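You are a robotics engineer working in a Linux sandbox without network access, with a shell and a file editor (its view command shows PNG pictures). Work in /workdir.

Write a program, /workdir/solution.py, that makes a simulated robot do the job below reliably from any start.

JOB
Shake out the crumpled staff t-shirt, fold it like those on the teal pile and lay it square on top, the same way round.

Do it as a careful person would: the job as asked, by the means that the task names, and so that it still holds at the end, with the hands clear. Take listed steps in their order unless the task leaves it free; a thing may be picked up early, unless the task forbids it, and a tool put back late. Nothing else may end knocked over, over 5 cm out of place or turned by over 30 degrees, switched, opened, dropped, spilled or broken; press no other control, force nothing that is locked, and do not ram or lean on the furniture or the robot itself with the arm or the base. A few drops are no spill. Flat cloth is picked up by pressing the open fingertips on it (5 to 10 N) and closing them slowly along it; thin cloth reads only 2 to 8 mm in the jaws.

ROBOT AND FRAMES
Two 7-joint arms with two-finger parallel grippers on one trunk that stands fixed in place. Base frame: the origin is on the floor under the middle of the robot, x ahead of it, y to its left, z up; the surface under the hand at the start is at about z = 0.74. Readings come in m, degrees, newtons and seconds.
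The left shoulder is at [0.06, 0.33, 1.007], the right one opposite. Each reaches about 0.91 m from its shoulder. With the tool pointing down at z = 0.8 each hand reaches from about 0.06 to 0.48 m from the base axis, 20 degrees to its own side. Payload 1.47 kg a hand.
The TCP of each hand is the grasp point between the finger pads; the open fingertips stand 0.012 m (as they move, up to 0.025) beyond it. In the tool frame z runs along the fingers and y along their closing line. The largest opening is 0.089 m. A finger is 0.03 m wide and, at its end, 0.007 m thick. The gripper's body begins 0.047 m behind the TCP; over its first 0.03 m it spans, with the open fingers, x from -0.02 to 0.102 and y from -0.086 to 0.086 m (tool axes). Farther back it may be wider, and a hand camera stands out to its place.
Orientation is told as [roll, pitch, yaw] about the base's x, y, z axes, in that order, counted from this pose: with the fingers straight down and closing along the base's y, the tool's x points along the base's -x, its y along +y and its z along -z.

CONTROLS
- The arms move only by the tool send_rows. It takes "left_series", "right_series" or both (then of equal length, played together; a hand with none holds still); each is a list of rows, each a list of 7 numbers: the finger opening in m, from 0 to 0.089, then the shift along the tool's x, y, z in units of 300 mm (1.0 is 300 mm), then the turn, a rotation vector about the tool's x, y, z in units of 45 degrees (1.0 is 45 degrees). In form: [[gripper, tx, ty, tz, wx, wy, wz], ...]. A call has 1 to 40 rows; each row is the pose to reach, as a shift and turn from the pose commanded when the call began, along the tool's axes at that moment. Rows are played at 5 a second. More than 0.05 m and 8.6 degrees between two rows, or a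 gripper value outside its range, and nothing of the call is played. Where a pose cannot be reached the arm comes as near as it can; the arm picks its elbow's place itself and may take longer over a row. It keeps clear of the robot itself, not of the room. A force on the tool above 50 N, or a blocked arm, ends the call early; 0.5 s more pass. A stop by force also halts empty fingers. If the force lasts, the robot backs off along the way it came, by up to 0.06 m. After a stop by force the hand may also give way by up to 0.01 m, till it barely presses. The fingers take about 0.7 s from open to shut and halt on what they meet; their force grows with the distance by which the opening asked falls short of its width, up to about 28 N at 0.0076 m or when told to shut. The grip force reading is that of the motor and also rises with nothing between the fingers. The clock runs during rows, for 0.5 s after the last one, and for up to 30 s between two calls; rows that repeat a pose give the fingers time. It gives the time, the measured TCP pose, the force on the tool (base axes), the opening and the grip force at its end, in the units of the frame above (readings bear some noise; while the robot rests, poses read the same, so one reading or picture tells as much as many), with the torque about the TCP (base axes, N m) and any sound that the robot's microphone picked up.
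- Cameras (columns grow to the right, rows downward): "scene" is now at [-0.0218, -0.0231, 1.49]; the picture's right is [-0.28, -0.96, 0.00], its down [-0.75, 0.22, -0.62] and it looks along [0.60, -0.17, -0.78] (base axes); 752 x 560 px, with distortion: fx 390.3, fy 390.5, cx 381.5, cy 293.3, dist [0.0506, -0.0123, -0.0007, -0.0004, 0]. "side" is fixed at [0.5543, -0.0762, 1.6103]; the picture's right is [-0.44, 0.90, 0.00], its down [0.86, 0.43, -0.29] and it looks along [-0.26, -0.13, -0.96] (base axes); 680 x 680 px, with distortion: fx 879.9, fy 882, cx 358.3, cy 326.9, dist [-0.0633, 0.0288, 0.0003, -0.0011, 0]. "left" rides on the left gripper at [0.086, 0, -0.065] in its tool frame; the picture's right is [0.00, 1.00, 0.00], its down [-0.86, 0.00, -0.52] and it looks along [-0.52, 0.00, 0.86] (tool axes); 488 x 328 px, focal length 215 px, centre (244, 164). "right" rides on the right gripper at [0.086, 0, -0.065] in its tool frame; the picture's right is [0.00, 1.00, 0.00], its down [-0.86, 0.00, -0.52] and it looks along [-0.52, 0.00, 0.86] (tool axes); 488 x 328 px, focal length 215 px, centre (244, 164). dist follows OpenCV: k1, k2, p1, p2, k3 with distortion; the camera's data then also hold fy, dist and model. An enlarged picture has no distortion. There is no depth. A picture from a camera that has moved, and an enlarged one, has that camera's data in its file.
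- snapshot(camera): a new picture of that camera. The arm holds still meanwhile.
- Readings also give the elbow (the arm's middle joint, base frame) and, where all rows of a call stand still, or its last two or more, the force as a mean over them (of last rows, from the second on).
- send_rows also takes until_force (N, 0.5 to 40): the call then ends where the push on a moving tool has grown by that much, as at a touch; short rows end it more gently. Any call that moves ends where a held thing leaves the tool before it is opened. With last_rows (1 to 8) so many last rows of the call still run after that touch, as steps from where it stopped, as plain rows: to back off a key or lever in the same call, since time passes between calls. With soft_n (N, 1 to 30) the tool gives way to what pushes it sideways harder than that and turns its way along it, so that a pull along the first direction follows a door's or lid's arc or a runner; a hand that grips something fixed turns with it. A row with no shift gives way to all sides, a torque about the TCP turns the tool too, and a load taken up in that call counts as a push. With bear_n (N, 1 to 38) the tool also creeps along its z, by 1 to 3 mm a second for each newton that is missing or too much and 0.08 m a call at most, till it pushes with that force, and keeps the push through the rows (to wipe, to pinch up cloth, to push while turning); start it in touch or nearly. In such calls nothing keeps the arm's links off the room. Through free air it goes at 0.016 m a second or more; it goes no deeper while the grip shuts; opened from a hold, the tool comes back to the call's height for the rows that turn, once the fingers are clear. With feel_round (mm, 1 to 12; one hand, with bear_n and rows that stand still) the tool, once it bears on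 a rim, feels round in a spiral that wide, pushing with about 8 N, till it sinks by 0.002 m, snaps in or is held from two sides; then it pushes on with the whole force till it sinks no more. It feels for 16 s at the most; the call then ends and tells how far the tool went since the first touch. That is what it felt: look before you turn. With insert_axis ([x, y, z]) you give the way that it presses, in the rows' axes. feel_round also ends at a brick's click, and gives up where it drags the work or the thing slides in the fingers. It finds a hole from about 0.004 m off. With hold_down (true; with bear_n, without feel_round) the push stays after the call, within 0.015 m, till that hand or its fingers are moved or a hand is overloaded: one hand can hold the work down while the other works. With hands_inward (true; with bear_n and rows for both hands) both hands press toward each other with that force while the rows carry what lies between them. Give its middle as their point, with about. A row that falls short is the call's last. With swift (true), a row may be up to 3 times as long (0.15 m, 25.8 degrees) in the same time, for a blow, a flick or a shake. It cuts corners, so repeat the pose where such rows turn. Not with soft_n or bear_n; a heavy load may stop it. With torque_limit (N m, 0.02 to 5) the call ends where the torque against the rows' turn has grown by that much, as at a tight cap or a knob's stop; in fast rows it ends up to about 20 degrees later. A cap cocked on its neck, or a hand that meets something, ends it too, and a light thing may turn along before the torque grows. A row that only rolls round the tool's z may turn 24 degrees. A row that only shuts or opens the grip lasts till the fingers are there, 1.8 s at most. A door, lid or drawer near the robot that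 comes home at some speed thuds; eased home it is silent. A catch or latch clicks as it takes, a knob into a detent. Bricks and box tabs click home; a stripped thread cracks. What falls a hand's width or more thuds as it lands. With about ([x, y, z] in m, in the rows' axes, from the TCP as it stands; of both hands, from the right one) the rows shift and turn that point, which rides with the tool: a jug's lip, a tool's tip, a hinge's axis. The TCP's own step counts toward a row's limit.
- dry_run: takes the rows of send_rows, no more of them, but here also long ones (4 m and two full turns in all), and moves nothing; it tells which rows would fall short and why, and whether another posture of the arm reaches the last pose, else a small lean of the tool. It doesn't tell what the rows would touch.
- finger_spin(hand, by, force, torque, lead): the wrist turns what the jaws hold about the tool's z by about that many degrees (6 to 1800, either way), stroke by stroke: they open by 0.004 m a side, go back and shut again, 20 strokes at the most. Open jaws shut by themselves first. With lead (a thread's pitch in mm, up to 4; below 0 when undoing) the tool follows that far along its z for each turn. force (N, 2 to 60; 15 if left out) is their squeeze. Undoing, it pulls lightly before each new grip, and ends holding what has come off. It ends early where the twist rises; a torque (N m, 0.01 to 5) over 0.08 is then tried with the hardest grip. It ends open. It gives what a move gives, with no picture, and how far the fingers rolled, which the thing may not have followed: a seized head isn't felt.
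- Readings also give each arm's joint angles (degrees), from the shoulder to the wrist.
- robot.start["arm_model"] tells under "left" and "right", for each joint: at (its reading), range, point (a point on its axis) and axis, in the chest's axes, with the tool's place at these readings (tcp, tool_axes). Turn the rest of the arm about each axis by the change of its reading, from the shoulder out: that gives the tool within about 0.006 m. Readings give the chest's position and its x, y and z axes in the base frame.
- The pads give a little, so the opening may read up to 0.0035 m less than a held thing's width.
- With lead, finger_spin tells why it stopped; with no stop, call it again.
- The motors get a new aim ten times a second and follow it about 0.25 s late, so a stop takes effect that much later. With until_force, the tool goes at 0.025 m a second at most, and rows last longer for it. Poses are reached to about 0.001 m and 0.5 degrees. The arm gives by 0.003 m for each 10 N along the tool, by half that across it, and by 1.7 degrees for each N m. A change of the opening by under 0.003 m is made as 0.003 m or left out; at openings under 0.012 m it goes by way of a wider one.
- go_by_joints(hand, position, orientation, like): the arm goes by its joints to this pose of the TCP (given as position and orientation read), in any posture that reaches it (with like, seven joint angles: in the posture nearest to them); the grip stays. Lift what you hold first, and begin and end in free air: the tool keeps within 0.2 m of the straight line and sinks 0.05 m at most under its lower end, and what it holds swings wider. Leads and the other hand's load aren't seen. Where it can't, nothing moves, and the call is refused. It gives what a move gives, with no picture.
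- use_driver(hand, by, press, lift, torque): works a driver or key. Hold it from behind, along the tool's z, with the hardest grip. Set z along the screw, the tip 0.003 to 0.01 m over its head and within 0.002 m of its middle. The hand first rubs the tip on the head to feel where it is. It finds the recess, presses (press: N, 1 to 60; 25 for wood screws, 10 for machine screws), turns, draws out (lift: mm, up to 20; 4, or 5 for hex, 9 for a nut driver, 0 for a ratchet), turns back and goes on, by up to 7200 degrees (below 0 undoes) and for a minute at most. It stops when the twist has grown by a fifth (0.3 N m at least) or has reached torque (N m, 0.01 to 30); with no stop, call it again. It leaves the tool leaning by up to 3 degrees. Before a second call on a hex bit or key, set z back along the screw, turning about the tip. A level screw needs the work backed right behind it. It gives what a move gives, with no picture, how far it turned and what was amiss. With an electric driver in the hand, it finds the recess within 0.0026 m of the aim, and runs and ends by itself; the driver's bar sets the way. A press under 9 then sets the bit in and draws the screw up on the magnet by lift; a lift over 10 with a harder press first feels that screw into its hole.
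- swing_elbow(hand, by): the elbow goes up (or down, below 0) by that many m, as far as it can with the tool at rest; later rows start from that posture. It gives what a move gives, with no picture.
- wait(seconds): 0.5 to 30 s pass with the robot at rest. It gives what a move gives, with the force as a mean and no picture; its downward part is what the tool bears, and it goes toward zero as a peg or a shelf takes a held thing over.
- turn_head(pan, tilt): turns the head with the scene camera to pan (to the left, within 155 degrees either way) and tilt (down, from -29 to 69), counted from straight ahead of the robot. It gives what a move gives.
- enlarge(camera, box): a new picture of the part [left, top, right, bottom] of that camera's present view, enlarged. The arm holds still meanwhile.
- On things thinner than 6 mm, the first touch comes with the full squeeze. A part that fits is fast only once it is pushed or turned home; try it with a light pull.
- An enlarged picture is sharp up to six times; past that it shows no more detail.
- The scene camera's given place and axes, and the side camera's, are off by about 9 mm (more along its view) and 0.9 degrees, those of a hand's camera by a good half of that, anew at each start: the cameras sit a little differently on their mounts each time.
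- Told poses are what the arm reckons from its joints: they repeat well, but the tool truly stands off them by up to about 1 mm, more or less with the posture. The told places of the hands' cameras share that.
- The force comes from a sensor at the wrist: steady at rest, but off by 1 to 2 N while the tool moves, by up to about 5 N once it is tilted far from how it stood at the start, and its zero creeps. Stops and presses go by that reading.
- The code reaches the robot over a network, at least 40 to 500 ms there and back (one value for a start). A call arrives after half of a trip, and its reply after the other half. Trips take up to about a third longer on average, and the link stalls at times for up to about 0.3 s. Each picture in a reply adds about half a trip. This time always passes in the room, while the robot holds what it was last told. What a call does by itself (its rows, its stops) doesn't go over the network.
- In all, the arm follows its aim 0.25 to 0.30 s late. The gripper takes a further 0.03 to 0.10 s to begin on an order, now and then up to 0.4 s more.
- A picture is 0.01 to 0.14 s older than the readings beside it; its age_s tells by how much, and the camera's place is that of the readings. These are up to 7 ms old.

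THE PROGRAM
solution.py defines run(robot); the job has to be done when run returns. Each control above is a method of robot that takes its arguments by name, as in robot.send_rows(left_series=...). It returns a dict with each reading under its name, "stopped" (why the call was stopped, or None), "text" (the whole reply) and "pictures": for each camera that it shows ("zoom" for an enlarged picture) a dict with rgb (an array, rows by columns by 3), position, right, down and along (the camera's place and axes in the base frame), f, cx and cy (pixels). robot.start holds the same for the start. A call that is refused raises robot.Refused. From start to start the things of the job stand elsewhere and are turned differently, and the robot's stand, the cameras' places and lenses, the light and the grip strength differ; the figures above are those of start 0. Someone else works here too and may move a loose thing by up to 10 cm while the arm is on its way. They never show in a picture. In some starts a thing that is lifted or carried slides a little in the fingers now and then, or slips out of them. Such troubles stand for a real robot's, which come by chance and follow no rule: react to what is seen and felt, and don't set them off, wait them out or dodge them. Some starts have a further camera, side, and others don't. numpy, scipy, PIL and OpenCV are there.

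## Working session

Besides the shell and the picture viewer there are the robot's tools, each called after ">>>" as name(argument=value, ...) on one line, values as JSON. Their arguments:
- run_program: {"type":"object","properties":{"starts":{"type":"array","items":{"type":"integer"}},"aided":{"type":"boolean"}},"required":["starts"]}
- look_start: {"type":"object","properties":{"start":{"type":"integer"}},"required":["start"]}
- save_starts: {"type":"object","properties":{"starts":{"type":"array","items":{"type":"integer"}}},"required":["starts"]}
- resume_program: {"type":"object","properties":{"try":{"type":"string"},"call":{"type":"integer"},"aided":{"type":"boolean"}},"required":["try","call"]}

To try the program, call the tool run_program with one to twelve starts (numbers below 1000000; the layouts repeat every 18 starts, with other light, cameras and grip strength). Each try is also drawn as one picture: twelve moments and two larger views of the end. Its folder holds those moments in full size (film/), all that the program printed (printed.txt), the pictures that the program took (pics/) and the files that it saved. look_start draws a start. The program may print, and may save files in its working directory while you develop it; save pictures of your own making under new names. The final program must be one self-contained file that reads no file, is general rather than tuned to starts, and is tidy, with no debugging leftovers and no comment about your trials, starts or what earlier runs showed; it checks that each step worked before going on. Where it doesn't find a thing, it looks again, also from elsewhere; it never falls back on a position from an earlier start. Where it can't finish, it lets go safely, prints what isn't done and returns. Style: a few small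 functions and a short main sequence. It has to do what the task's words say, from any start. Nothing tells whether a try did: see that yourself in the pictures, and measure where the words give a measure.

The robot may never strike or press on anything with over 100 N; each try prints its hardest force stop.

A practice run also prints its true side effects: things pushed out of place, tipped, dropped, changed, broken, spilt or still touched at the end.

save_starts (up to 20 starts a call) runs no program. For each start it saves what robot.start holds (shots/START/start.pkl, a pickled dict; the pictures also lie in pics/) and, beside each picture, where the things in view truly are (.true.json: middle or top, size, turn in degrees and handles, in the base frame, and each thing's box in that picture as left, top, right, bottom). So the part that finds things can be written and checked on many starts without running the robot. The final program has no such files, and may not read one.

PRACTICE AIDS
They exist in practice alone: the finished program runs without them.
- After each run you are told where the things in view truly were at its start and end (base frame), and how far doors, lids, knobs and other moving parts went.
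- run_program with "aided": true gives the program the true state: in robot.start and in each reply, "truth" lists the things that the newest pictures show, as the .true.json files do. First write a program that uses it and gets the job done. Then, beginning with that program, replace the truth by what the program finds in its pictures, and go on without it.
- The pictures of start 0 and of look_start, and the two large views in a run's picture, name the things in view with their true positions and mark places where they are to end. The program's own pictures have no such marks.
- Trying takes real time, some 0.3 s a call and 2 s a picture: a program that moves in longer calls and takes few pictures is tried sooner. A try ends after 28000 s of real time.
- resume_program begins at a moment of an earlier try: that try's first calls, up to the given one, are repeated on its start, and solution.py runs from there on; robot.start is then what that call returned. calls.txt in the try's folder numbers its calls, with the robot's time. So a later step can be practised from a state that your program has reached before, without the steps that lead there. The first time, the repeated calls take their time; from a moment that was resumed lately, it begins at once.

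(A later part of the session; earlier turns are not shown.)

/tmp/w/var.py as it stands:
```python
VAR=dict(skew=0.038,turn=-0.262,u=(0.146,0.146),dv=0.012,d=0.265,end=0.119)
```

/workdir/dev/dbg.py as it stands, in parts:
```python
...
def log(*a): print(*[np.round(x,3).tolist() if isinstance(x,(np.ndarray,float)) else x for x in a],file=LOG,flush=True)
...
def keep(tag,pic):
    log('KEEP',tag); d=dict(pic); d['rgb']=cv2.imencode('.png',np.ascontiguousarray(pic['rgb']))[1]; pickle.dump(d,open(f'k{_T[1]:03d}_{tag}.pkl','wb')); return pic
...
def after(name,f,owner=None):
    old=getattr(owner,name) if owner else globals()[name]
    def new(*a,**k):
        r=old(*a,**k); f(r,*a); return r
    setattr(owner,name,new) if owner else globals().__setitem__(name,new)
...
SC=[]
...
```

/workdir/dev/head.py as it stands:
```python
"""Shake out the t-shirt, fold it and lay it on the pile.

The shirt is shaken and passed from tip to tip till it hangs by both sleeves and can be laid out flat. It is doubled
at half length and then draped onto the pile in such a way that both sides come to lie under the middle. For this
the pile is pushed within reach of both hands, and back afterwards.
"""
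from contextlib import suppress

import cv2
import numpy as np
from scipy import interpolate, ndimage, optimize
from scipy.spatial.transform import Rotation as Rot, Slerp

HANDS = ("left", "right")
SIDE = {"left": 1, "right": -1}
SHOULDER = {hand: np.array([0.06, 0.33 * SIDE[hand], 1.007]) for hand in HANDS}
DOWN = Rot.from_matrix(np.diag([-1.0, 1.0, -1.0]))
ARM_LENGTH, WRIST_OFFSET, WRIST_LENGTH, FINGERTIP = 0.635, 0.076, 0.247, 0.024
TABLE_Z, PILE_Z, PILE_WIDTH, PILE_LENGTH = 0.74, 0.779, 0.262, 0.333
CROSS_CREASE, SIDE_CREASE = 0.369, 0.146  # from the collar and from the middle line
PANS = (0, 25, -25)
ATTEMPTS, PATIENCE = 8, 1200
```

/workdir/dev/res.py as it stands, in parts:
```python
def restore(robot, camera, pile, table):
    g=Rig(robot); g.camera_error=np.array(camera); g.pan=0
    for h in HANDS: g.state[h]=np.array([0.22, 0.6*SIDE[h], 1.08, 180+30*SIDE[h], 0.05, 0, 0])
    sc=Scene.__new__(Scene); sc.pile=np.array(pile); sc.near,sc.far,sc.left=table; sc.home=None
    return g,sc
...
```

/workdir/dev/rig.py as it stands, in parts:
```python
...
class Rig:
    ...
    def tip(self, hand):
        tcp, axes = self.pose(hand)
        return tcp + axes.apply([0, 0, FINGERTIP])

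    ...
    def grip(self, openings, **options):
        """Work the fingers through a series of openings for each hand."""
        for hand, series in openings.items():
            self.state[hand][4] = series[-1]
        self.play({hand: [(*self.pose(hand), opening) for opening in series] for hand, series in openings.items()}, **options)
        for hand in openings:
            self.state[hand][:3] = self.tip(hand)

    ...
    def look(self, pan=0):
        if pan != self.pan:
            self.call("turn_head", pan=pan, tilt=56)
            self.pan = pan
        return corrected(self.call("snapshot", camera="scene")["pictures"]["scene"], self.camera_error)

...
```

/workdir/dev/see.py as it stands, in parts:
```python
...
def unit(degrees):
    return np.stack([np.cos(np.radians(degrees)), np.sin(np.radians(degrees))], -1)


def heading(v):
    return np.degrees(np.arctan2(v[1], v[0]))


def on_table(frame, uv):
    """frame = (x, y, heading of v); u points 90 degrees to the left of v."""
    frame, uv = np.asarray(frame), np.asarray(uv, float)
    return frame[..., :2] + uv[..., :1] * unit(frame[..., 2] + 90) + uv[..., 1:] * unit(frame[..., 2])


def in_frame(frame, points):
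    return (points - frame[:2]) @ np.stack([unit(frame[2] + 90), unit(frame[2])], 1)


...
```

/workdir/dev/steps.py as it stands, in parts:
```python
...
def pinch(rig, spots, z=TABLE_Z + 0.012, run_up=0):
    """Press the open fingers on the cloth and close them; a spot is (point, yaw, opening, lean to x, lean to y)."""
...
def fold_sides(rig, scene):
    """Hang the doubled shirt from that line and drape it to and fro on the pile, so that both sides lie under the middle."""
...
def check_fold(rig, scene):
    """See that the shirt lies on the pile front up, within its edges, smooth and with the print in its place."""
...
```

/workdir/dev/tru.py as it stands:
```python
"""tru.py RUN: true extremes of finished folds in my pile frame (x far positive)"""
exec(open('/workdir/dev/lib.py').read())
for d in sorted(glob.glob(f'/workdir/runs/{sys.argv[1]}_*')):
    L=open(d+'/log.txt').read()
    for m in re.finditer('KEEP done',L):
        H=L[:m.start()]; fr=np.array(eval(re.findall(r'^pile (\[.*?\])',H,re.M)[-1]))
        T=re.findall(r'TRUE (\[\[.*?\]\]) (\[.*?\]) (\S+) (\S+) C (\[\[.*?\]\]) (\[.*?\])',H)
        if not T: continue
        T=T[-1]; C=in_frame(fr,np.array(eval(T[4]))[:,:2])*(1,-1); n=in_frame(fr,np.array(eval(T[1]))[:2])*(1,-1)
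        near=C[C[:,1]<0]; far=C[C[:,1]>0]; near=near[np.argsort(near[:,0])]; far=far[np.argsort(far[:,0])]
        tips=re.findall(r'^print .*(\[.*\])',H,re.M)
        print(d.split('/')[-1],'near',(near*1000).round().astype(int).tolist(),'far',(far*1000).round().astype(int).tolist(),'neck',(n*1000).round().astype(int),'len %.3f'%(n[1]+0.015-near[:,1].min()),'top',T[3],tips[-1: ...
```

```bash
cd /workdir; python3 dev/lays.py 024 "[199,212,213,207]" flat,half,pushed 0.8; for s in 199 212 198; do echo == $s; grep -A40 "KEEP pushed" runs/024_start$s/log.txt | grep -v OTHER | cut -c1-230 | head -32; done
```

```text
== 199
KEEP pushed
pile [0.439, -0.182, 181.789]
print 0.18 [0.195, 0.187] 2.858
75 send_rows 209.9 r5 | l [0.36, 0.124, 0.875] F[-0.4, -0.3, -0.1] o0.0484 | r [0.614, 0.122, 0.874] F[-0.3, 0.1, 0.2] o0.0592  J [-37, -39, 66, -118, -59, 131]
76 go_by_joints 211.5 r2 | l [0.361, 0.124, 0.875] F[-0.5, -0.2, -0.2] o0.0484 | r [0.614, 0.122, 0.874] F[-0.1, 0.5, 0.2] o0.0592  J [-3, -19, 37, -118, -58, 130]
missed the robot refused go_by_joints: it found no way there; nothing moved
77 send_rows 215.1 r6 | l [0.36, 0.124, 0.875] F[-0.4, -0.3, -0.3] o0.0484 | r [0.323, -0.115, 1.051] F[-0.4, 0.3, -0.3] o0.0592  J [-4, -19, 37, -81, 40, 138]
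78 go_by_joints 219.5 r5 | l [0.36, 0.124, 0.875] F[-0.3, 0.1, 0.2] o0.0484 | r [0.614, 0.121, 0.874] F[-0.3, 0.3, 0.2] o0.0592  J [-4, -19, 37, 38, 49, 1]
79 send_rows 221.8 r11 | l [0.277, 0.124, 0.757] F[-0.4, 0.0, -0.2] o0.0484 | r [0.532, 0.122, 0.757] F[-0.1, 0.4, 0.3] o0.0592  J [0, -11, 47, 43, 48, 1]
80 send_rows 226.1 r52 | l [0.278, 0.123, 0.744] F[-0.8, 0.2, 7.6] o0.0031 | r [0.533, 0.124, 0.747] F[-0.6, 0.4, 7.2] o0.0043  J [-2, -7, 49, 42, 49, 1]
grips 3.1 4.3
81 send_rows 228.2 r20 | l [0.278, 0.124, 0.797] F[-0.4, -0.2, -0.4] o0.0028 | r [0.532, 0.122, 0.794] F[-0.5, 0.1, -0.1] o0.004  J [4, -22, 42, 42, 45, 1]
82 send_rows 231.7 r40 | l [0.267, 0.125, 1.299] F[-0.3, 0.0, -0.6] o0.0028 | r [0.524, 0.132, 1.299] F[-0.8, 0.5, -0.3] o0.004  J [9, -33, 2, 23, 8, 14]
83 send_rows 234.3 r31 | l [0.267, 0.123, 1.298] F[-0.2, -0.2, -0.8] o0.0028 | r [0.524, 0.131, 1.299] F[-1.1, 0.5, -0.8] o0.004  J [9, -33, 2, 23, 8, 14]
84 send_rows 238.3 r35 | l [0.279, -0.271, 1.28] F[-0.5, -0.1, -0.5] o0.0028 | r [0.536, -0.263, 1.279] F[-0.8, 0.3, -0.5] o0.004  J [13, -2, 48, -15, 11, -8]
85 send_rows 247.5 r94 | l [0.281, -0.308, 0.799] F[-0.1, 0.6, 0.1] o0.0028 | r [0.538, -0.293, 0.799] F[-0.3, 0.7, 0.3] o0.004  J [40, 42, 34, -8, 19, -1]
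86 send_rows 248.8 r15 | l [0.28, -0.308, 0.8] F[-0.6, -0.4, 0.1] o0.0295 | r [0.538, -0.293, 0.799] F[-0.4, 0.4, -0.2] o0.0301  J [40, 42, 34, -8, 19, -1]
87 send_rows 252.0 r18 | l [0.279, 0.098, 1.0] F[-0.6, 0.2, 0.1] o0.0295 | r [0.537, -0.303, 0.999] F[0.1, 0.4, -0.7] o0.0301  J [8, -47, 18, -9, 3, -3]
88 send_rows 256.6 r6 | l [0.22, 0.6, 1.081] F[-0.2, 0.1, -0.1] o0.0496 | r [0.219, -0.599, 1.079] F[0.0, 0.5, 0.1] o0.0499  J [-20, -36, -25, -32, -33, -18]
89 go_by_joints 259.1 r3 | l [0.22, 0.599, 1.081] F[-0.2, -0.1, -0.2] o0.0496 | r [0.219, -0.599, 1.079] F[-0.2, 0.1, 0.4] o0.0499  J [-59, -31, 0, -32, -33, -18]
90 snapshot 259.1 r2 | l [0.22, 0.599, 1.081] F[-0.2, -0.1, -0.2] o0.0496 | r [0.219, -0.599, 1.079] F[-0.2, 0.1, 0.4] o0.0499  J [-59, -31, 0, -32, -33, -18]
   TRUE [[0.467, -0.191, 0.797], [0.54, -0.208, 0.786], [0.492, -0.143, 0.795], [0.485, -0.242, 0.78]] [0.618, -0.151, 0.781] 0.29 0.819 C [[0.602, -0.311, 0.785], [0.603, -0.036, 0.797], [0.254, -0.065, 0.796], [0.272, -0.31, 0.7
KEEP done
91 enlarge 259.1 r1 | l [0.22, 0.599, 1.081] F[-0.2, -0.1, -0.2] o0.0496 | r [0.219, -0.599, 1.079] F[-0.2, 0.1, 0.4] o0.0499  J [-59, -31, 0, -32, -33, -18]
KEEP dz
flaw [-0.014, -0.013] 5.211 [-0.145, 0.138, -0.192, 0.186]
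crease 0.0
GOOD
92 send_rows 261.0 r1 | l [0.22, 0.599, 1.081] F[-0.3, 0.0, -0.2] o0.0595 | r [0.219, -0.599, 1.079] F[-0.2, 0.4, 0.3] o0.0601  J [-59, -31, 0, -32, -33, -18]
93 send_rows 265.8 r4 | l [0.22, 0.599, 1.081] F[-0.3, 0.0, -0.3] o0.0595 | r [0.473, 0.003, 0.894] F[-0.4, 0.2, 0.3] o0.0887  J [-59, -31, 0, 16, 15, 24]
94 go_by_joints 267.9 r2 | l [0.22, 0.599, 1.081] F[-0.3, 0.2, -0.3] o0.0595 | r [0.472, 0.003, 0.894] F[-0.1, 0.2, 0.2] o0.0887  J [-59, -31, 0, 37, 14, 1]
95 send_rows 269.2 r1 | l [0.22, 0.599, 1.081] F[-0.5, -0.3, 0.0] o0.0595 | r [0.473, 0.004, 0.809] F[-0.3, 0.1, 0.0] o0.0887  J [-59, -31, 0, 37, 21, 1]
== 212
KEEP pushed
pile [0.506, -0.213, 181.79]
print 0.186 [0.189, 0.186] 2.074
75 send_rows 218.8 r6 | l [0.361, 0.089, 0.879] F[0.1, 0.1, 0.4] o0.0485 | r [0.611, 0.085, 0.872] F[0.3, -0.1, -0.4] o0.0584  J [-40, -41, 71, 20, 53, 33]
76 go_by_joints 220.7 r2 | l [0.361, 0.089, 0.879] F[-0.2, 0.2, 0.6] o0.0485 | r [0.611, 0.085, 0.872] F[0.3, 0.0, -0.4] o0.0584  J [0, -14, 37, 20, 53, 33]
77 go_by_joints 222.3 r1 | l [0.361, 0.089, 0.879] F[-0.1, -0.1, 0.3] o0.0485 | r [0.611, 0.085, 0.871] F[0.2, 0.1, -0.3] o0.0584  J [0, -14, 37, 36, 49, 0]
78 send_rows 224.8 r8 | l [0.323, 0.09, 0.756] F[0.0, 0.0, 0.3] o0.0485 | r [0.578, 0.086, 0.758] F[0.1, -0.1, -0.6] o0.0584  J [0, 1, 42, 38, 50, 0]
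79 send_rows 233.0 r98 | l [0.325, 0.088, 0.745] F[0.6, 1.2, 7.3] o0.0069 | r [0.58, 0.087, 0.746] F[-0.7, -0.2, 7.2] o0.005  J [0, 4, 41, 38, 51, 1]
grips 6.9 5.0
80 send_rows 235.4 r25 | l [0.324, 0.089, 0.798] F[0.2, 0.4, 0.2] o0.004 | r [0.579, 0.085, 0.793] F[0.4, 0.3, -0.7] o0.005  J [1, -7, 42, 38, 48, 1]
81 send_rows 239.7 r47 | l [0.333, 0.09, 1.299] F[0.2, 0.5, -0.3] o0.004 | r [0.589, 0.099, 1.299] F[-0.2, -0.3, -1.2] o0.005  J [7, -21, 7, 15, 11, 17]
82 send_rows 243.0 r38 | l [0.336, 0.09, 1.299] F[0.1, 0.4, -0.3] o0.004 | r [0.593, 0.098, 1.299] F[-0.1, -0.3, -1.2] o0.005  J [8, -21, 6, 15, 12, 17]
83 send_rows 246.8 r37 | l [0.348, -0.303, 1.279] F[0.4, 0.2, -0.4] o0.0036 | r [0.603, -0.295, 1.279] F[0.0, -0.2, -1.3] o0.005  J [28, 14, 37, -24, 14, 0]
84 send_rows 255.5 r88 | l [0.349, -0.342, 0.8] F[0.3, 0.9, 0.9] o0.0036 | r [0.605, -0.325, 0.798] F[0.2, -0.1, -0.6] o0.005  J [45, 50, 26, -12, 30, 0]
85 send_rows 256.9 r14 | l [0.349, -0.342, 0.8] F[-0.2, -0.3, 0.9] o0.0297 | r [0.605, -0.325, 0.798] F[0.3, -0.3, -0.6] o0.0297  J [45, 50, 26, -12, 30, 0]
86 send_rows 260.2 r13 | l [0.347, 0.066, 1.001] F[0.1, 0.4, 0.7] o0.0297 | r [0.605, -0.334, 1.001] F[0.5, -0.1, -0.8] o0.0297  J [9, -29, 19, -14, 18, 0]
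87 send_rows 263.9 r4 | l [0.22, 0.6, 1.08] F[0.2, -0.1, 0.5] o0.0495 | r [0.218, -0.599, 1.079] F[0.5, -0.1, -0.7] o0.0495  J [-16, -37, -28, -34, -33, -17]
88 go_by_joints 265.7 r2 | l [0.22, 0.6, 1.08] F[-0.2, 0.2, 0.3] o0.0495 | r [0.219, -0.599, 1.079] F[0.4, 0.2, -0.6] o0.0495  J [-59, -31, 0, -34, -33, -17]
89 snapshot 265.7 r1 | l [0.22, 0.6, 1.08] F[-0.2, 0.2, 0.3] o0.0495 | r [0.219, -0.599, 1.079] F[0.4, 0.2, -0.6] o0.0495  J [-59, -31, 0, -34, -33, -17]
   TRUE [[0.56, -0.212, 0.784], [0.599, -0.231, 0.789], [0.549, -0.183, 0.799], [0.582, -0.272, 0.78]] [0.685, -0.209, 0.781] 0.29 0.822 C [[0.68, -0.337, 0.78], [0.68, -0.069, 0.801], [0.329, -0.084, 0.787], [0.346, -0.348, 0.802
KEEP done
90 enlarge 265.7 r1 | l [0.22, 0.6, 1.08] F[-0.2, 0.2, 0.3] o0.0495 | r [0.219, -0.599, 1.079] F[0.4, 0.2, -0.6] o0.0495  J [-59, -31, 0, -34, -33, -17]
KEEP dz
flaw [-0.001, -0.035] 1.21 [-0.148, 0.139, -0.195, 0.194]
crease 0.0
GOOD
91 send_rows 268.0 r1 | l [0.22, 0.6, 1.08] F[0.0, 0.3, 0.4] o0.0597 | r [0.219, -0.599, 1.079] F[0.5, 0.1, -0.6] o0.0597  J [-59, -31, 0, -34, -33, -17]
92 send_rows 272.9 r5 | l [0.22, 0.6, 1.08] F[0.0, 0.5, 0.6] o0.0597 | r [0.515, -0.028, 0.894] F[0.4, 0.0, -0.6] o0.0874  J [-59, -31, 0, 14, 18, 22]
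93 go_by_joints 275.1 r2 | l [0.22, 0.6, 1.08] F[-0.2, 0.4, 0.6] o0.0597 | r [0.515, -0.028, 0.893] F[0.4, 0.1, -0.4] o0.0874  J [-59, -31, 0, 32, 17, 1]
94 send_rows 276.5 r2 | l [0.22, 0.6, 1.08] F[0.1, 0.1, 0.5] o0.0597 | r [0.516, -0.027, 0.807] F[0.6, 0.1, -0.7] o0.0874  J [-59, -31, 0, 32, 24, 1]
95 send_rows 280.3 r4 | l [0.22, 0.6, 1.08] F[0.2, 0.1, 0.5] o0.0597 | r [0.518, -0.026, 0.734] F[0.5, 0.1, -0.4] o0.0874  J [-59, -31, 0, 31, 32, 1]
96 send_rows 284.3 r45 | l [0.22, 0.6, 1.08] F[0.0, 0.4, 0.2] o0.0597 | r [0.517, -0.372, 0.734] F[0.3, 3.1, 2.0] o0.0881  J [-59, -31, 0, 0, 19, -5]
== 198
KEEP pushed
pile [0.455, -0.196, 180.895]
print 0.183 [0.184, 0.191] 1.216
89 send_rows 255.7 r4 | l [0.362, 0.065, 0.878] F[-0.2, 0.4, -0.4] o0.0485 | r [0.615, 0.063, 0.876] F[0.1, -0.5, 0.0] o0.0587  J [-43, -42, 75, 13, 56, 46]
90 go_by_joints 258.2 r2 | l [0.362, 0.065, 0.878] F[-0.2, -0.2, -0.2] o0.0485 | r [0.614, 0.062, 0.876] F[0.0, -0.7, -0.1] o0.0587  J [34, -8, 6, 12, 56, 46]
91 go_by_joints 260.1 r1 | l [0.362, 0.065, 0.878] F[-0.4, 0.0, -0.4] o0.0485 | r [0.614, 0.062, 0.877] F[0.1, -0.2, 0.0] o0.0587  J [34, -8, 6, 34, 48, 0]
92 send_rows 261.9 r4 | l [0.28, 0.066, 0.755] F[-0.4, -0.2, -0.2] o0.0485 | r [0.534, 0.064, 0.755] F[0.0, -0.5, -0.1] o0.0587  J [37, 0, 13, 38, 40, 1]
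93 send_rows 269.9 r63 | l [0.282, 0.065, 0.745] F[-0.7, 0.8, 7.2] o0.0076 | r [0.536, 0.065, 0.746] F[0.3, -0.9, 6.6] o0.0076  J [36, 1, 13, 38, 42, 1]
grips 7.6 7.6
94 send_rows 271.4 r13 | l [0.28, 0.066, 0.797] F[-0.1, 0.2, -0.6] o0.0072 | r [0.534, 0.064, 0.794] F[0.0, -0.6, -0.7] o0.0068  J [37, -8, 13, 38, 37, 1]
95 send_rows 274.9 r23 | l [0.292, 0.065, 1.299] F[0.9, -0.7, -0.6] o0.0068 | r [0.546, 0.068, 1.299] F[-0.6, -0.5, -1.0] o0.0068  J [39, -26, -6, 17, 6, 12]
96 send_rows 277.4 r18 | l [0.29, 0.066, 1.299] F[0.7, -0.2, -0.9] o0.0068 | r [0.548, 0.071, 1.3] F[-0.5, -0.7, -1.1] o0.0065  J [39, -27, -6, 17, 7, 12]
97 send_rows 281.0 r24 | l [0.296, -0.284, 1.279] F[0.9, -0.7, -1.5] o0.0065 | r [0.553, -0.28, 1.281] F[-0.1, -0.6, -1.2] o0.0065  J [46, 2, 16, -18, 13, -6]
98 send_rows 289.6 r56 | l [0.295, -0.322, 0.8] F[0.5, 0.4, 0.0] o0.0065 | r [0.552, -0.31, 0.799] F[-0.1, -0.6, -0.5] o0.0065  J [57, 40, 12, -9, 22, -1]
99 send_rows 291.0 r10 | l [0.294, -0.322, 0.8] F[-0.1, -0.3, -0.3] o0.0304 | r [0.552, -0.31, 0.799] F[0.3, -0.7, -0.4] o0.0304  J [57, 40, 12, -9, 22, -1]
100 send_rows 294.2 r9 | l [0.294, 0.084, 0.999] F[-0.1, -0.5, -0.2] o0.0304 | r [0.552, -0.317, 1.0] F[0.3, -0.5, -0.6] o0.0304  J [38, -39, -2, -11, 7, -3]
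101 send_rows 298.6 r2 | l [0.222, 0.6, 1.084] F[-0.3, 0.2, -0.1] o0.0503 | r [0.22, -0.6, 1.08] F[0.1, -0.2, -0.3] o0.0511  J [10, -49, -40, -30, -34, -19]
102 go_by_joints 300.9 r1 | l [0.222, 0.6, 1.084] F[-0.2, 0.0, -0.3] o0.0503 | r [0.22, -0.6, 1.08] F[0.0, -0.5, 0.0] o0.0511  J [-56, -31, -1, -30, -34, -19]
103 snapshot 300.9 r1 | l [0.222, 0.6, 1.084] F[-0.2, 0.0, -0.3] o0.0503 | r [0.22, -0.6, 1.08] F[0.0, -0.5, 0.0] o0.0511  J [-56, -31, -1, -30, -34, -19]
   TRUE [[0.587, -0.152, 0.781], [0.565, -0.225, 0.781], [0.505, -0.178, 0.802], [0.526, -0.25, 0.78]] [0.638, -0.191, 0.781] 0.3 0.817 C [[0.621, -0.334, 0.79], [0.618, -0.045, 0.789], [0.285, -0.074, 0.813], [0.287, -0.333, 0.79
KEEP done
104 enlarge 300.9 r1 | l [0.222, 0.6, 1.084] F[-0.2, 0.0, -0.3] o0.0503 | r [0.22, -0.6, 1.08] F[0.0, -0.5, 0.0] o0.0511  J [-56, -31, -1, -30, -34, -19]
KEEP dz
flaw [-0.004, -0.014] 0.605 [-0.148, 0.14, -0.192, 0.19]
crease 0.0
GOOD
105 send_rows 303.0 r1 | l [0.222, 0.6, 1.085] F[-0.2, 0.1, -0.3] o0.0604 | r [0.22, -0.6, 1.08] F[0.1, -0.5, -0.3] o0.06  J [-56, -31, -1, -30, -34, -19]
106 send_rows 307.1 r2 | l [0.222, 0.6, 1.085] F[-0.3, 0.1, -0.5] o0.0604 | r [0.463, -0.008, 0.893] F[-0.2, -0.2, -0.5] o0.0876  J [-56, -31, -1, 18, 12, 21]
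107 go_by_joints 308.6 r1 | l [0.222, 0.6, 1.085] F[-0.2, 0.2, -0.5] o0.0604 | r [0.463, -0.008, 0.893] F[0.1, -0.2, -0.1] o0.0876  J [-56, -31, -1, 37, 11, 1]
108 send_rows 309.7 r1 | l [0.222, 0.6, 1.085] F[0.0, 0.3, -0.6] o0.0604 | r [0.467, -0.01, 0.808] F[0.0, 0.0, -0.3] o0.0876  J [-56, -31, -1, 36, 19, 1]
109 send_rows 313.5 r2 | l [0.222, 0.6, 1.085] F[-0.1, 0.0, -0.5] o0.0604 | r [0.466, -0.01, 0.733] F[0.0, -0.4, -0.1] o0.0876  J [-56, -31, -1, 36, 27, 1]
110 send_rows 318.1 r44 | l [0.222, 0.6, 1.085] F[-0.1, 0.1, -0.2] o0.0604 | r [0.467, -0.418, 0.732] F[-0.6, 2.9, 1.9] o0.088  J [-56, -31, -1, -2, 14, -9]
```

View /workdir/dev/m.png

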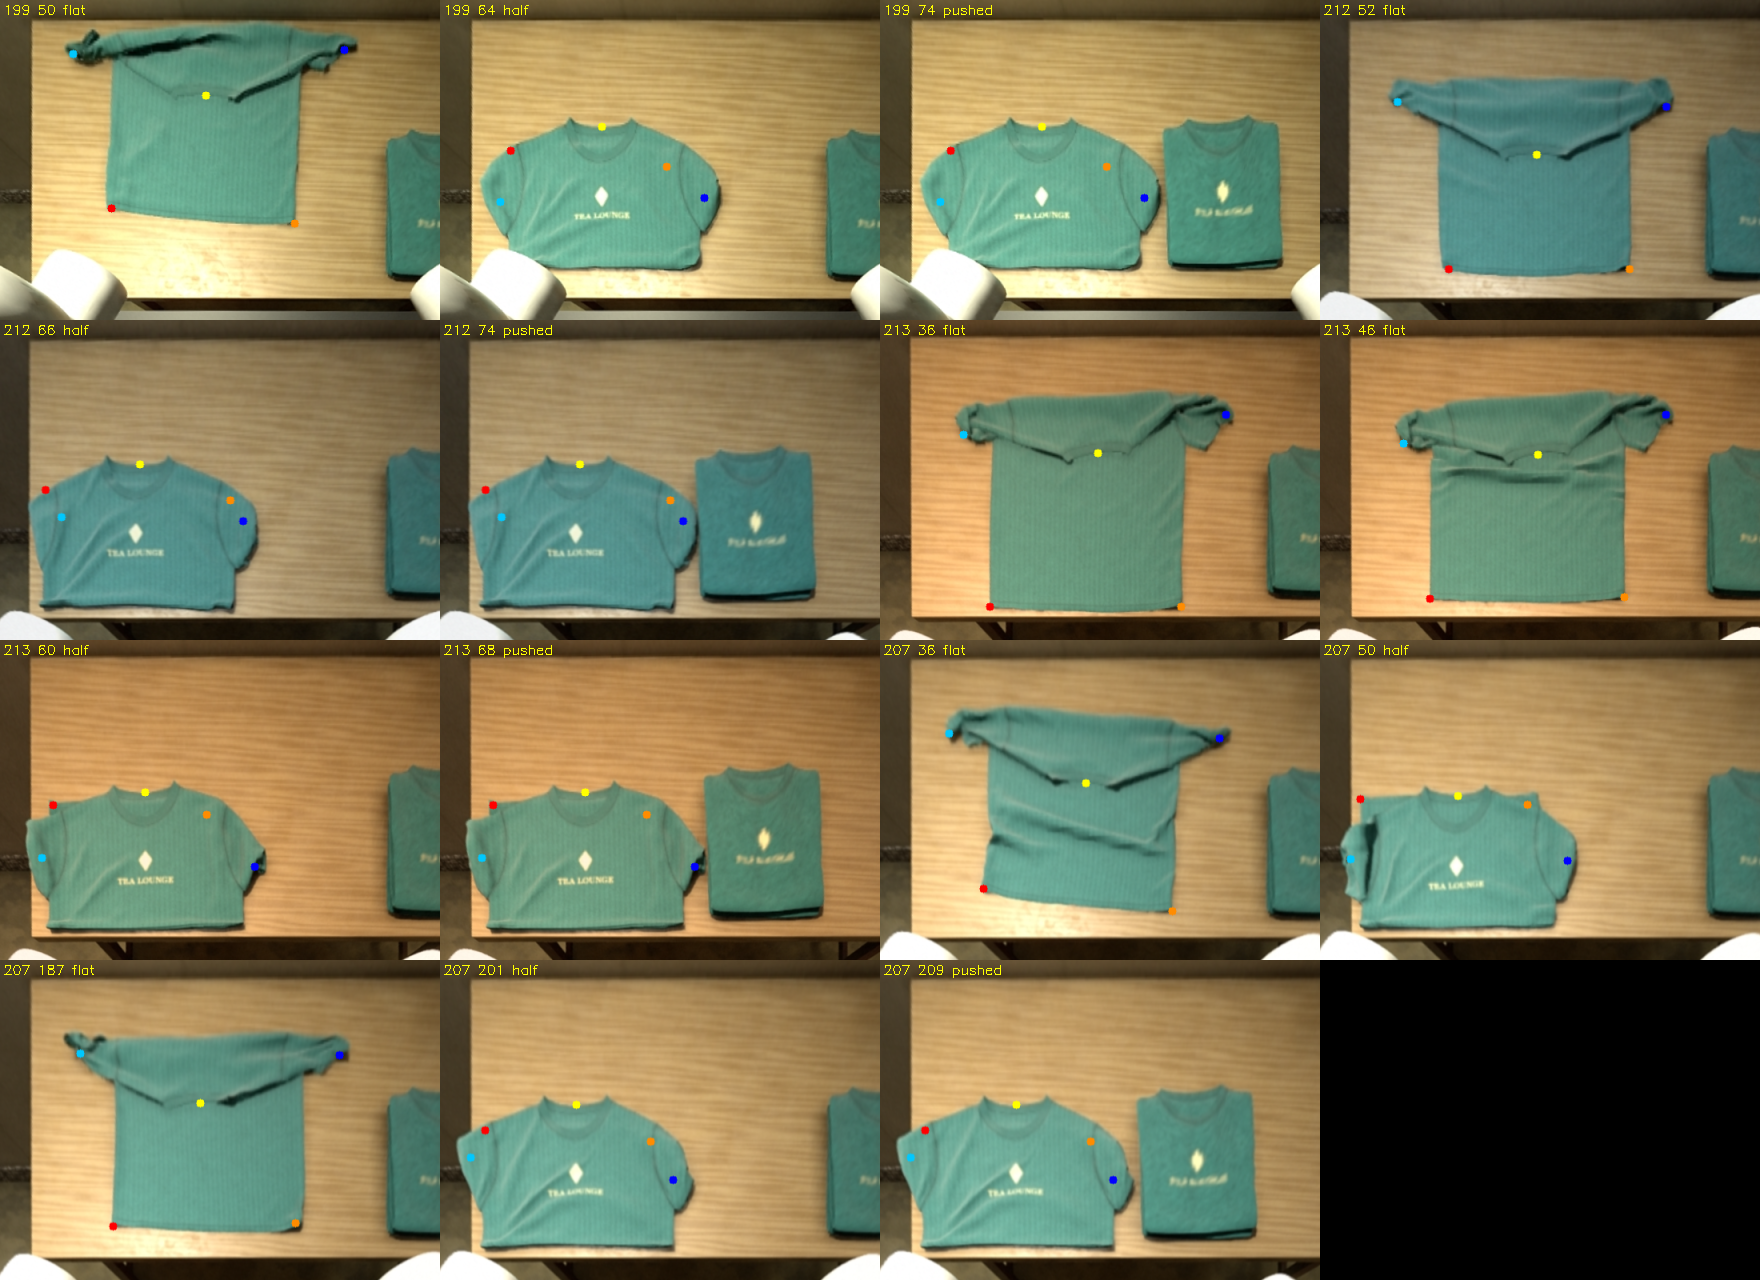

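```bash
cd /workdir; cat > /tmp/w/hem.py <<'E'
exec(open('/workdir/dev/lib.py').read())
rows=[]
for d in sorted(glob.glob('/workdir/runs/02[234]_*')):
    L=open(d+'/log.txt').read()
    for m in re.finditer('KEEP done',L):
        H=L[:m.start()]; fr=np.array(eval(re.findall(r'^pile (\[.*?\])',H,re.M)[-1]))
        RX=r'TRUE (\[\[.*?\]\]) (\[.*?\]) (\S+) (\S+) C (\[\[.*?\]\]) (\[.*?\])'
        T=re.findall(RX,H)
        if not T: continue
        own=in_frame(fr,np.array(eval(T[-1][0]))[:,:2])*(1,-1)
        p=H.rfind('KEEP pushed'); T0=re.findall(RX,H[:p])[-1]; o0=np.array(eval(T0[0]))
        S=H[p:]; pin=[l for l in S.split('\n') if 'send_rows' in l and re.search(r'o0\.00\d+ \| r .* o0\.00',l)]
        mm=re.findall(r'\| ([lr]) (\[.*?\]) F(\[.*?\]) o([\d.]+)',pin[0]); l,r=[np.array(eval(x[1])) for x in mm]
        hem=o0[:2][np.argsort(o0[:2,1])]  # right,left
        t=(r[1]-hem[0,1])/(hem[1,1]-hem[0,1]); hx=hem[0,0]+t*(hem[1,0]-hem[0,0])
        ops=[[float(x[3])*1000 for x in re.findall(r'\| ([lr]) (\[.*?\]) F(\[.*?\]) o([\d.]+)',q)] for q in pin]
        fl=re.findall(r'^flaw (.*)',L[m.start():],re.M)
        rows.append((hx-r[0],f"{d[-12:]} hem-pinch {hx-r[0]:.3f} Rcorner {hem[0,0]-l[0]+.011:.3f} Lc {hem[1,0]-l[0]+.011:.3f} grips {np.round(ops[0],1)} {np.round(ops[-1],1)} n{len(pin)} endhem {(own[:2]*1000).round().astype(int).tolist()} top {T[-1][3]} {fl[0][:24] if fl else ''}"))
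for _,r in sorted(rows): print(r)
E
python3 /tmp/w/hem.py
```

```text
022_start165 hem-pinch -0.010 Rcorner 0.255 Lc 0.303 grips [4.3 7.2] [3.1 6.5] n6 endhem [[-10, 101], [47, 110]] top 0.813 [-0.006, -0.014] 0.323 [
022_start167 hem-pinch -0.009 Rcorner 0.248 Lc 0.301 grips [5.6 7.7] [4.  6.7] n5 endhem [[-66, 111], [14, 96]] top 0.812 [-0.004, -0.007] 8.159 [
022_start170 hem-pinch -0.007 Rcorner 0.257 Lc 0.287 grips [7.  7.7] [6.4 6.4] n6 endhem [[-19, 96], [42, 112]] top 0.817 [-0.008, -0.015] 6.322 [
024_start199 hem-pinch -0.007 Rcorner 0.257 Lc 0.298 grips [3.1 4.3] [2.8 4. ] n6 endhem [[10, 28], [29, 100]] top 0.819 [-0.014, -0.013] 5.211 [
024_start207 hem-pinch 0.001 Rcorner 0.263 Lc 0.292 grips [5.4 7.1] [4.1 6.8] n6 endhem [[-47, 129], [47, 121]] top 0.812 [-0.008, -0.012] 2.711 [
024_start204 hem-pinch 0.002 Rcorner 0.264 Lc 0.292 grips [6.8 7.2] [3.6 6.5] n6 endhem [[-48, 143], [38, 106]] top 0.814 [-0.012, -0.011] 0.493 [
023_start181 hem-pinch 0.002 Rcorner 0.261 Lc 0.304 grips [8.1 7.2] [6.4 6.4] n6 endhem [[-37, 126], [41, 116]] top 0.816 [-0.003, -0.013] 2.711 [
024_start198 hem-pinch 0.004 Rcorner 0.264 Lc 0.303 grips [7.6 7.6] [6.5 6.5] n6 endhem [[-42, 133], [31, 110]] top 0.817 [-0.004, -0.014] 0.605 [
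023_start185 hem-pinch 0.004 Rcorner 0.266 Lc 0.295 grips [6.1 6.7] [3.2 6.4] n6 endhem [[-7, 117], [52, 118]] top 0.818 [-0.002, -0.019] -2.902 
022_start179 hem-pinch 0.004 Rcorner 0.266 Lc 0.300 grips [7.3 7.3] [5.9 6.3] n6 endhem [[-34, 94], [36, 113]] top 0.816 [0.001, -0.018] 8.21 [-0
023_start186 hem-pinch 0.005 Rcorner 0.268 Lc 0.295 grips [3.2 6.8] [3.2 6.4] n6 endhem [[-36, 130], [47, 120]] top 0.817 [-0.003, -0.015] -1.343 
022_start170 hem-pinch 0.006 Rcorner 0.269 Lc 0.311 grips [3.8 7. ] [3.5 4.8] n6 endhem [[-5, 119], [61, 124]] top 0.816 [-0.005, -0.009] -0.395 
022_start164 hem-pinch 0.006 Rcorner 0.271 Lc 0.278 grips [6.1 5.2] [3.5 4.9] n6 endhem [[-42, 123], [39, 119]] top 0.818 [-0.008, -0.01] 2.105 [-
024_start205 hem-pinch 0.007 Rcorner 0.270 Lc 0.292 grips [5.6 7.6] [4.8 6.8] n6 endhem [[-46, 131], [46, 117]] top 0.813 [-0.004, -0.016] 2.605 [
024_start214 hem-pinch 0.007 Rcorner 0.268 Lc 0.304 grips [6.7 6.7] [5.5 6.4] n6 endhem [[-56, 138], [25, 124]] top 0.815 [-0.005, -0.011] 1.211 [
023_start197 hem-pinch 0.007 Rcorner 0.270 Lc 0.292 grips [6.7 6.7] [3.2 6.4] n6 endhem [[-36, 127], [48, 118]] top 0.821 [0.002, -0.024] -0.283 [
022_start166 hem-pinch 0.008 Rcorner 0.262 Lc 0.313 grips [8. 8.] [4.4 6.7] n6 endhem [[-76, 136], [-1, 91]] top 0.816 [-0.001, -0.008] 4.21 [-
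024_start206 hem-pinch 0.009 Rcorner 0.272 Lc 0.293 grips [7.2 7.2] [5.2 6.8] n6 endhem [[-36, 130], [40, 122]] top 0.815 [-0.005, -0.023] -0.843 
022_start165 hem-pinch 0.010 Rcorner 0.272 Lc 0.296 grips [6.  7.7] [3.6 6.7] n6 endhem [[-11, 123], [42, 106]] top 0.831 [-0.004, -0.02] -4.605 [
024_start210 hem-pinch 0.011 Rcorner 0.274 Lc 0.283 grips [7.1 7.1] [2.8 6.5] n6 endhem [[-39, 129], [29, 113]] top 0.812 [-0.008, -0.015] -0.895 
023_start190 hem-pinch 0.012 Rcorner 0.275 Lc 0.294 grips [7.2 7.2] [4.8 5.2] n6 endhem [[-9, 114], [60, 114]] top 0.815 [-0.003, -0.019] -0.895 
022_start174 hem-pinch 0.012 Rcorner 0.279 Lc 0.274 grips [6.4 6.7] [4.9 6.4] n5 endhem [[-23, 117], [41, 111]] top 0.82 [-0.004, -0.02] 3.105 [-
024_start212 hem-pinch 0.012 Rcorner 0.273 Lc 0.300 grips [6.9 5. ] [3.6 5. ] n6 endhem [[1, 54], [21, 92]] top 0.822 [-0.001, -0.035] 1.21 [-
023_start184 hem-pinch 0.013 Rcorner 0.278 Lc 0.290 grips [4.7 7.3] [2.7 6. ] n6 endhem [[3, 108], [80, 130]] top 0.83 [-0.001, -0.022] -0.395 
023_start180 hem-pinch 0.015 Rcorner 0.277 Lc 0.307 grips [2.4 6.3] [6.3 5.3] n7 endhem [[-33, 120], [35, 105]] top 0.814 [-0.006, -0.015] 2.106 [
024_start202 hem-pinch 0.017 Rcorner 0.282 Lc 0.285 grips [6.8 6.8] [2.9 6.5] n6 endhem [[-60, 138], [26, 122]] top 0.813 [-0.008, -0.012] 2.994 [
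022_start162 hem-pinch 0.019 Rcorner 0.280 Lc 0.313 grips [7.3 8. ] [6.5 6.7] n5 endhem [[-38, 132], [42, 124]] top 0.814 [-0.008, 0.003] 2.105 [-
024_start213 hem-pinch 0.020 Rcorner 0.284 Lc 0.307 grips [6.5 7.6] [5.7 7.3] n6 endhem [[-31, 141], [105, 115]] top 0.812 [-0.006, -0.003] -1.23 [
022_start168 hem-pinch 0.020 Rcorner 0.284 Lc 0.302 grips [6.1 7.2] [3.2 6.4] n5 endhem [[-19, 102], [57, 128]] top 0.82 [-0.006, -0.01] 1.157 [-
023_start183 hem-pinch 0.027 Rcorner 0.291 Lc 0.298 grips [7.7 6.4] [6.4 6.1] n6 endhem [[-15, 133], [62, 124]] top 0.816 [-0.004, -0.006] -1.895 
022_start163 hem-pinch 0.028 Rcorner 0.291 Lc 0.305 grips [6.8 6.8] [6. 6.] n5 endhem [[-13, 101], [41, 122]] top 0.823 [-0.003, -0.008] -2.395 
024_start209 hem-pinch 0.029 Rcorner 0.292 Lc 0.308 grips [7.7 5.3] [2.9 4.8] n6 endhem [[-35, 140], [26, 119]] top 0.814 [-0.008, -0.011] -0.454 
022_start175 hem-pinch 0.030 Rcorner 0.293 Lc 0.313 grips [6.4 5.2] [4.4 4.8] n5 endhem [[-14, 67], [10, 89]] top 0.828 [-0.003, -0.015] -3.343 
023_start188 hem-pinch 0.033 Rcorner 0.299 Lc 0.291 grips [6.8 7.3] [5.9 6.4] n6 endhem [[-24, 133], [42, 135]] top 0.815 [-0.001, -0.012] -1.448 
022_start172 hem-pinch 0.036 Rcorner 0.301 Lc 0.300 grips [7.6 7.2] [6.5 5.6] n6 endhem [[-14, 98], [40, 119]] top 0.817 [-0.008, -0.002] 0.157 [
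```

```bash
cd /workdir; cat dev/res.py dev/e16.py dev/rv.sh; sed -n 70,82p runs/024_start199/calls.txt; grep "^camera\|^scene" runs/024_start199/log.txt runs/024_start212/log.txt;  sed -n 70,82p runs/024_start212/calls.txt; cat dev/fr.py
```

```text
def restore(robot, camera, pile, table):
    g=Rig(robot); g.camera_error=np.array(camera); g.pan=0
    for h in HANDS: g.state[h]=np.array([0.22, 0.6*SIDE[h], 1.08, 180+30*SIDE[h], 0.05, 0, 0])
    sc=Scene.__new__(Scene); sc.pile=np.array(pile); sc.near,sc.far,sc.left=table; sc.home=None
    return g,sc
S152=([0.0, 0.003, -0.004, -0.001, 0.001, 0.002],[0.556, -0.231, 181.343],(0.346,1.042,0.449))
def lean_ahead(hand, point):
    for forward in np.arange(0, 61, 3):
        fingers = Rot.from_rotvec([0, -forward, 0], degrees=True).apply([0, 0, -1])
        if lean_for(hand, np.r_[point, TABLE_Z], fingers)[0].magnitude() < 0.02:
            break
    return forward
def run(robot):
    g,sc=restore(robot,*S152)
    P=dict(skew=0,drop=0,inset=0.011,pull=0.002,u=(0.138,0.138),end=0.121,dv=-0.003,lag=0,d=0.27,w=0.06,shake=1,turn=-0.245)
    P.update(VAR)
    try:
        fold_sides(g, sc, take_side_line(g, sc, P), P); print(flaw(g,sc))
    except Exception as e:
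        log(traceback.format_exc()); print('EXC',repr(e)[:150]); keep('exc',g.look())
#!/bin/bash
# rv.sh "VAR dict" : build a resume experiment
cd /workdir; echo "VAR=dict($1)" > /tmp/w/var.py; dev/mk.sh dev/head.py dev/see.py dev/rig.py dev/steps.py dev/dbg.py dev/res.py ${X:-dev/x1.py} /tmp/w/var.py ${E:-dev/e16.py}
70 198.8 s send_rows
71 202.3 s send_rows
72 204.1 s go_by_joints
73 204.3 s snapshot
74 204.7 s snapshot
75 209.9 s send_rows
76 211.5 s go_by_joints
77 215.1 s send_rows
78 219.5 s go_by_joints
79 221.8 s send_rows
80 226.1 s send_rows
81 228.2 s send_rows
82 231.7 s send_rows
runs/024_start199/log.txt:camera [-0.001, 0.003, -0.003, -0.008, -0.007, 0.004] 4
runs/024_start199/log.txt:scene [0.411, -0.427, 179.552] [0, 0] 0.197 0.895 0.598
runs/024_start212/log.txt:camera [-0.008, 0.001, 0.022, 0.013, 0.011, -0.012] 4
runs/024_start212/log.txt:scene [0.509, -0.528, 180.0] [0, 0] 0.298 0.996 0.5
70 206.6 s send_rows
71 208.4 s send_rows
72 212.3 s send_rows
73 212.6 s snapshot
74 213.0 s snapshot
75 218.8 s send_rows
76 220.7 s go_by_joints
77 222.3 s go_by_joints
78 224.8 s send_rows
79 233.0 s send_rows
80 235.4 s send_rows
81 239.7 s send_rows
82 243.0 s send_rows
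"""fr.py RUN RUN ...: finals of resume runs (any start), latest last"""
exec(open('/workdir/dev/lib.py').read())
ims=[]
for run in sys.argv[1:]:
  for d in sorted(glob.glob(f'/workdir/runs/{run}_*')):
    fs=sorted(glob.glob(d+'/k???_dz.pkl'))
    if not fs: continue
    pic=kload(fs[0]); L=open(d+'/log.txt').read(); H=L[:L.find('KEEP done')]
    fr=np.array(eval(re.findall(r'^pile (\[.*?\])',H,re.M)[-1])); r=0.001
    v,u=np.meshgrid(np.arange(-0.235,0.235,r),np.arange(-0.2,0.2,r),indexing='ij')
    P=on_table(fr,np.stack([u,v],-1)); uv=project(pic,np.concatenate([P,np.full(P.shape[:2]+(1,),0.795)],-1)).astype(np.float32)
    im=cv2.remap(np.ascontiguousarray(pic['rgb']),uv,None,cv2.INTER_CUBIC)[:,:,::-1].copy()
    cv2.rectangle(im,(200-143,235-201),(200+143,235+171),(0,0,255),1); cv2.putText(im,d.split('/')[-1],(3,14),0,0.5,(0,255,255),1); ims.append(im)
sheet(ims,min(4,len(ims)))
```

```bash
cd /workdir; cat > dev/e20.py <<'E'
after("crease_area",lambda r,*a:log("crease",r*1e4))
CASES={199:([-0.001, 0.003, -0.003, -0.008, -0.007, 0.004],[0.439, -0.182, 181.789],(0.197,0.895,0.598),(0.277, 0.124),(0.532, 0.122)),
       212:([-0.008, 0.001, 0.022, 0.013, 0.011, -0.012],[0.506, -0.213, 181.79],(0.298,0.996,0.5),(0.323, 0.09),(0.578, 0.086))}
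def run(robot):
    global take_side_line
    cam,pile,table,l,r=CASES[VAR['s']]; g,sc=restore(robot,cam,pile,table); SC[:]=[sc]; log('pile',sc.pile)
    l,r=np.array(l),np.array(r); h=heading(r-l); line=np.r_[l-0.011*unit(h),h]
    for k in HANDS: g.state[k]=np.array([*g.tip(k),180+h,0,0,0])
    def tsl(g,sc):
        spots={'left':(on_table(line,(0,0.011)),180+h,0.055,0,0),'right':(on_table(line,(0,VAR['d'])),180+h,VAR['w'],0,0)}
        g.grip({k:[0.05] for k in VAR['hands']})
        pinch(g,{k:spots[k] for k in VAR['hands']},TABLE_Z+0.016)
        return line
    take_side_line=tsl
    try:
        fold_sides(g,sc); check_fold(g,sc)
    except Exception as e:
        log(traceback.format_exc()); print('EXC',repr(e)[:150]); keep('exc',g.look())
E
cat > dev/rv2.sh <<'E'
#!/bin/bash
cd /workdir; echo "VAR=dict($1)" > /tmp/w/var.py; dev/mk.sh dev/head.py dev/see.py dev/rig.py dev/steps.py dev/dbg.py dev/res.py /tmp/w/var.py ${E:-dev/e20.py}
E
chmod +x dev/rv2.sh; dev/rv2.sh "s=199,d=0.25,w=0.06,hands=['left','right']"
```

```text
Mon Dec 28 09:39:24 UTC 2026
```

>>> resume_program(try="024_start199", call=80, aided=true)

```text
start 199: the program ran to its end; ended at 268 s after 17 calls; force stops 0; side effects: shirt pile was pushed out of place; picture: runs/025_start199/film.png
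truly, at the start (base frame, m): teal staff t-shirt middle [0.449, 0.064, 0.782], its own corners (two of the hem, then the upper outer ends) [[0.41, 0.113, 0.742], [0.36, 0.048, 0.741], [0.498, 0.011, 0.741], [0.326, 0.156, 0.741]], the middle of its top edge [0.475, 0.074, 0.748], 13% lying open; folded teal t-shirt middle [0.425, -0.424, 0.769], turned -89.0 degrees; folded teal t-shirt middle [0.431, -0.432, 0.749], turned -91.0 degrees
truly, at the end (base frame, m): teal staff t-shirt middle [0.426, -0.18, 0.791], its own corners (two of the hem, then the upper outer ends) [[0.535, -0.15, 0.783], [0.551, -0.218, 0.791], [0.495, -0.156, 0.803], [0.486, -0.212, 0.78]], the middle of its top edge [0.617, -0.163, 0.781], 30% lying open
EXC Setback('the shirt lies bunched on the pile')
```

```bash
cd /workdir; dev/rv2.sh "s=212,d=0.25,w=0.06,hands=['right']"
```

```text
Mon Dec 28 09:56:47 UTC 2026
```

>>> resume_program(try="024_start212", call=79, aided=true)

```text
start 212: the program ran to its end; ended at 277 s after 16 calls; force stops 0; side effects: shirt pile was pushed out of place; picture: runs/026_start212/film.png
truly, at the start (base frame, m): teal staff t-shirt middle [0.562, -0.162, 0.782], its own corners (two of the hem, then the upper outer ends) [[0.549, -0.1, 0.742], [0.475, -0.137, 0.741], [0.583, -0.231, 0.741], [0.493, -0.025, 0.741]], the middle of its top edge [0.59, -0.165, 0.747], 13% lying open
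truly, at the end (base frame, m): teal staff t-shirt middle [0.507, -0.209, 0.792], its own corners (two of the hem, then the upper outer ends) [[0.632, -0.167, 0.781], [0.624, -0.248, 0.786], [0.561, -0.183, 0.793], [0.6, -0.243, 0.78]], the middle of its top edge [0.679, -0.196, 0.781], 29% lying open
EXC Setback('the shirt sticks out over the pile')
```

```bash
cd /workdir; for r in 025 026; do grep "^grips\|^flaw\|^crease" runs/${r}_*/log.txt; python3 dev/tru.py $r; done; python3 dev/fr.py 025 026
```

```text
grips 7.1 8.4
flaw [0.002, -0.015] 1.711 [-0.145, 0.148, -0.194, 0.185]
crease 4.6
025_start199 near [[-135, -188], [138, -162]] far [[-140, 150], [143, 157]] neck [-13 179] len 0.381 top 0.82 []
grips 7.6
flaw [0.004, -0.034] 1.21 [-0.167, 0.143, -0.194, 0.186]
026_start212 near [[-137, -157], [130, -169]] far [[-167, 128], [125, 173]] neck [-12 173] len 0.358 top 0.831 []
```

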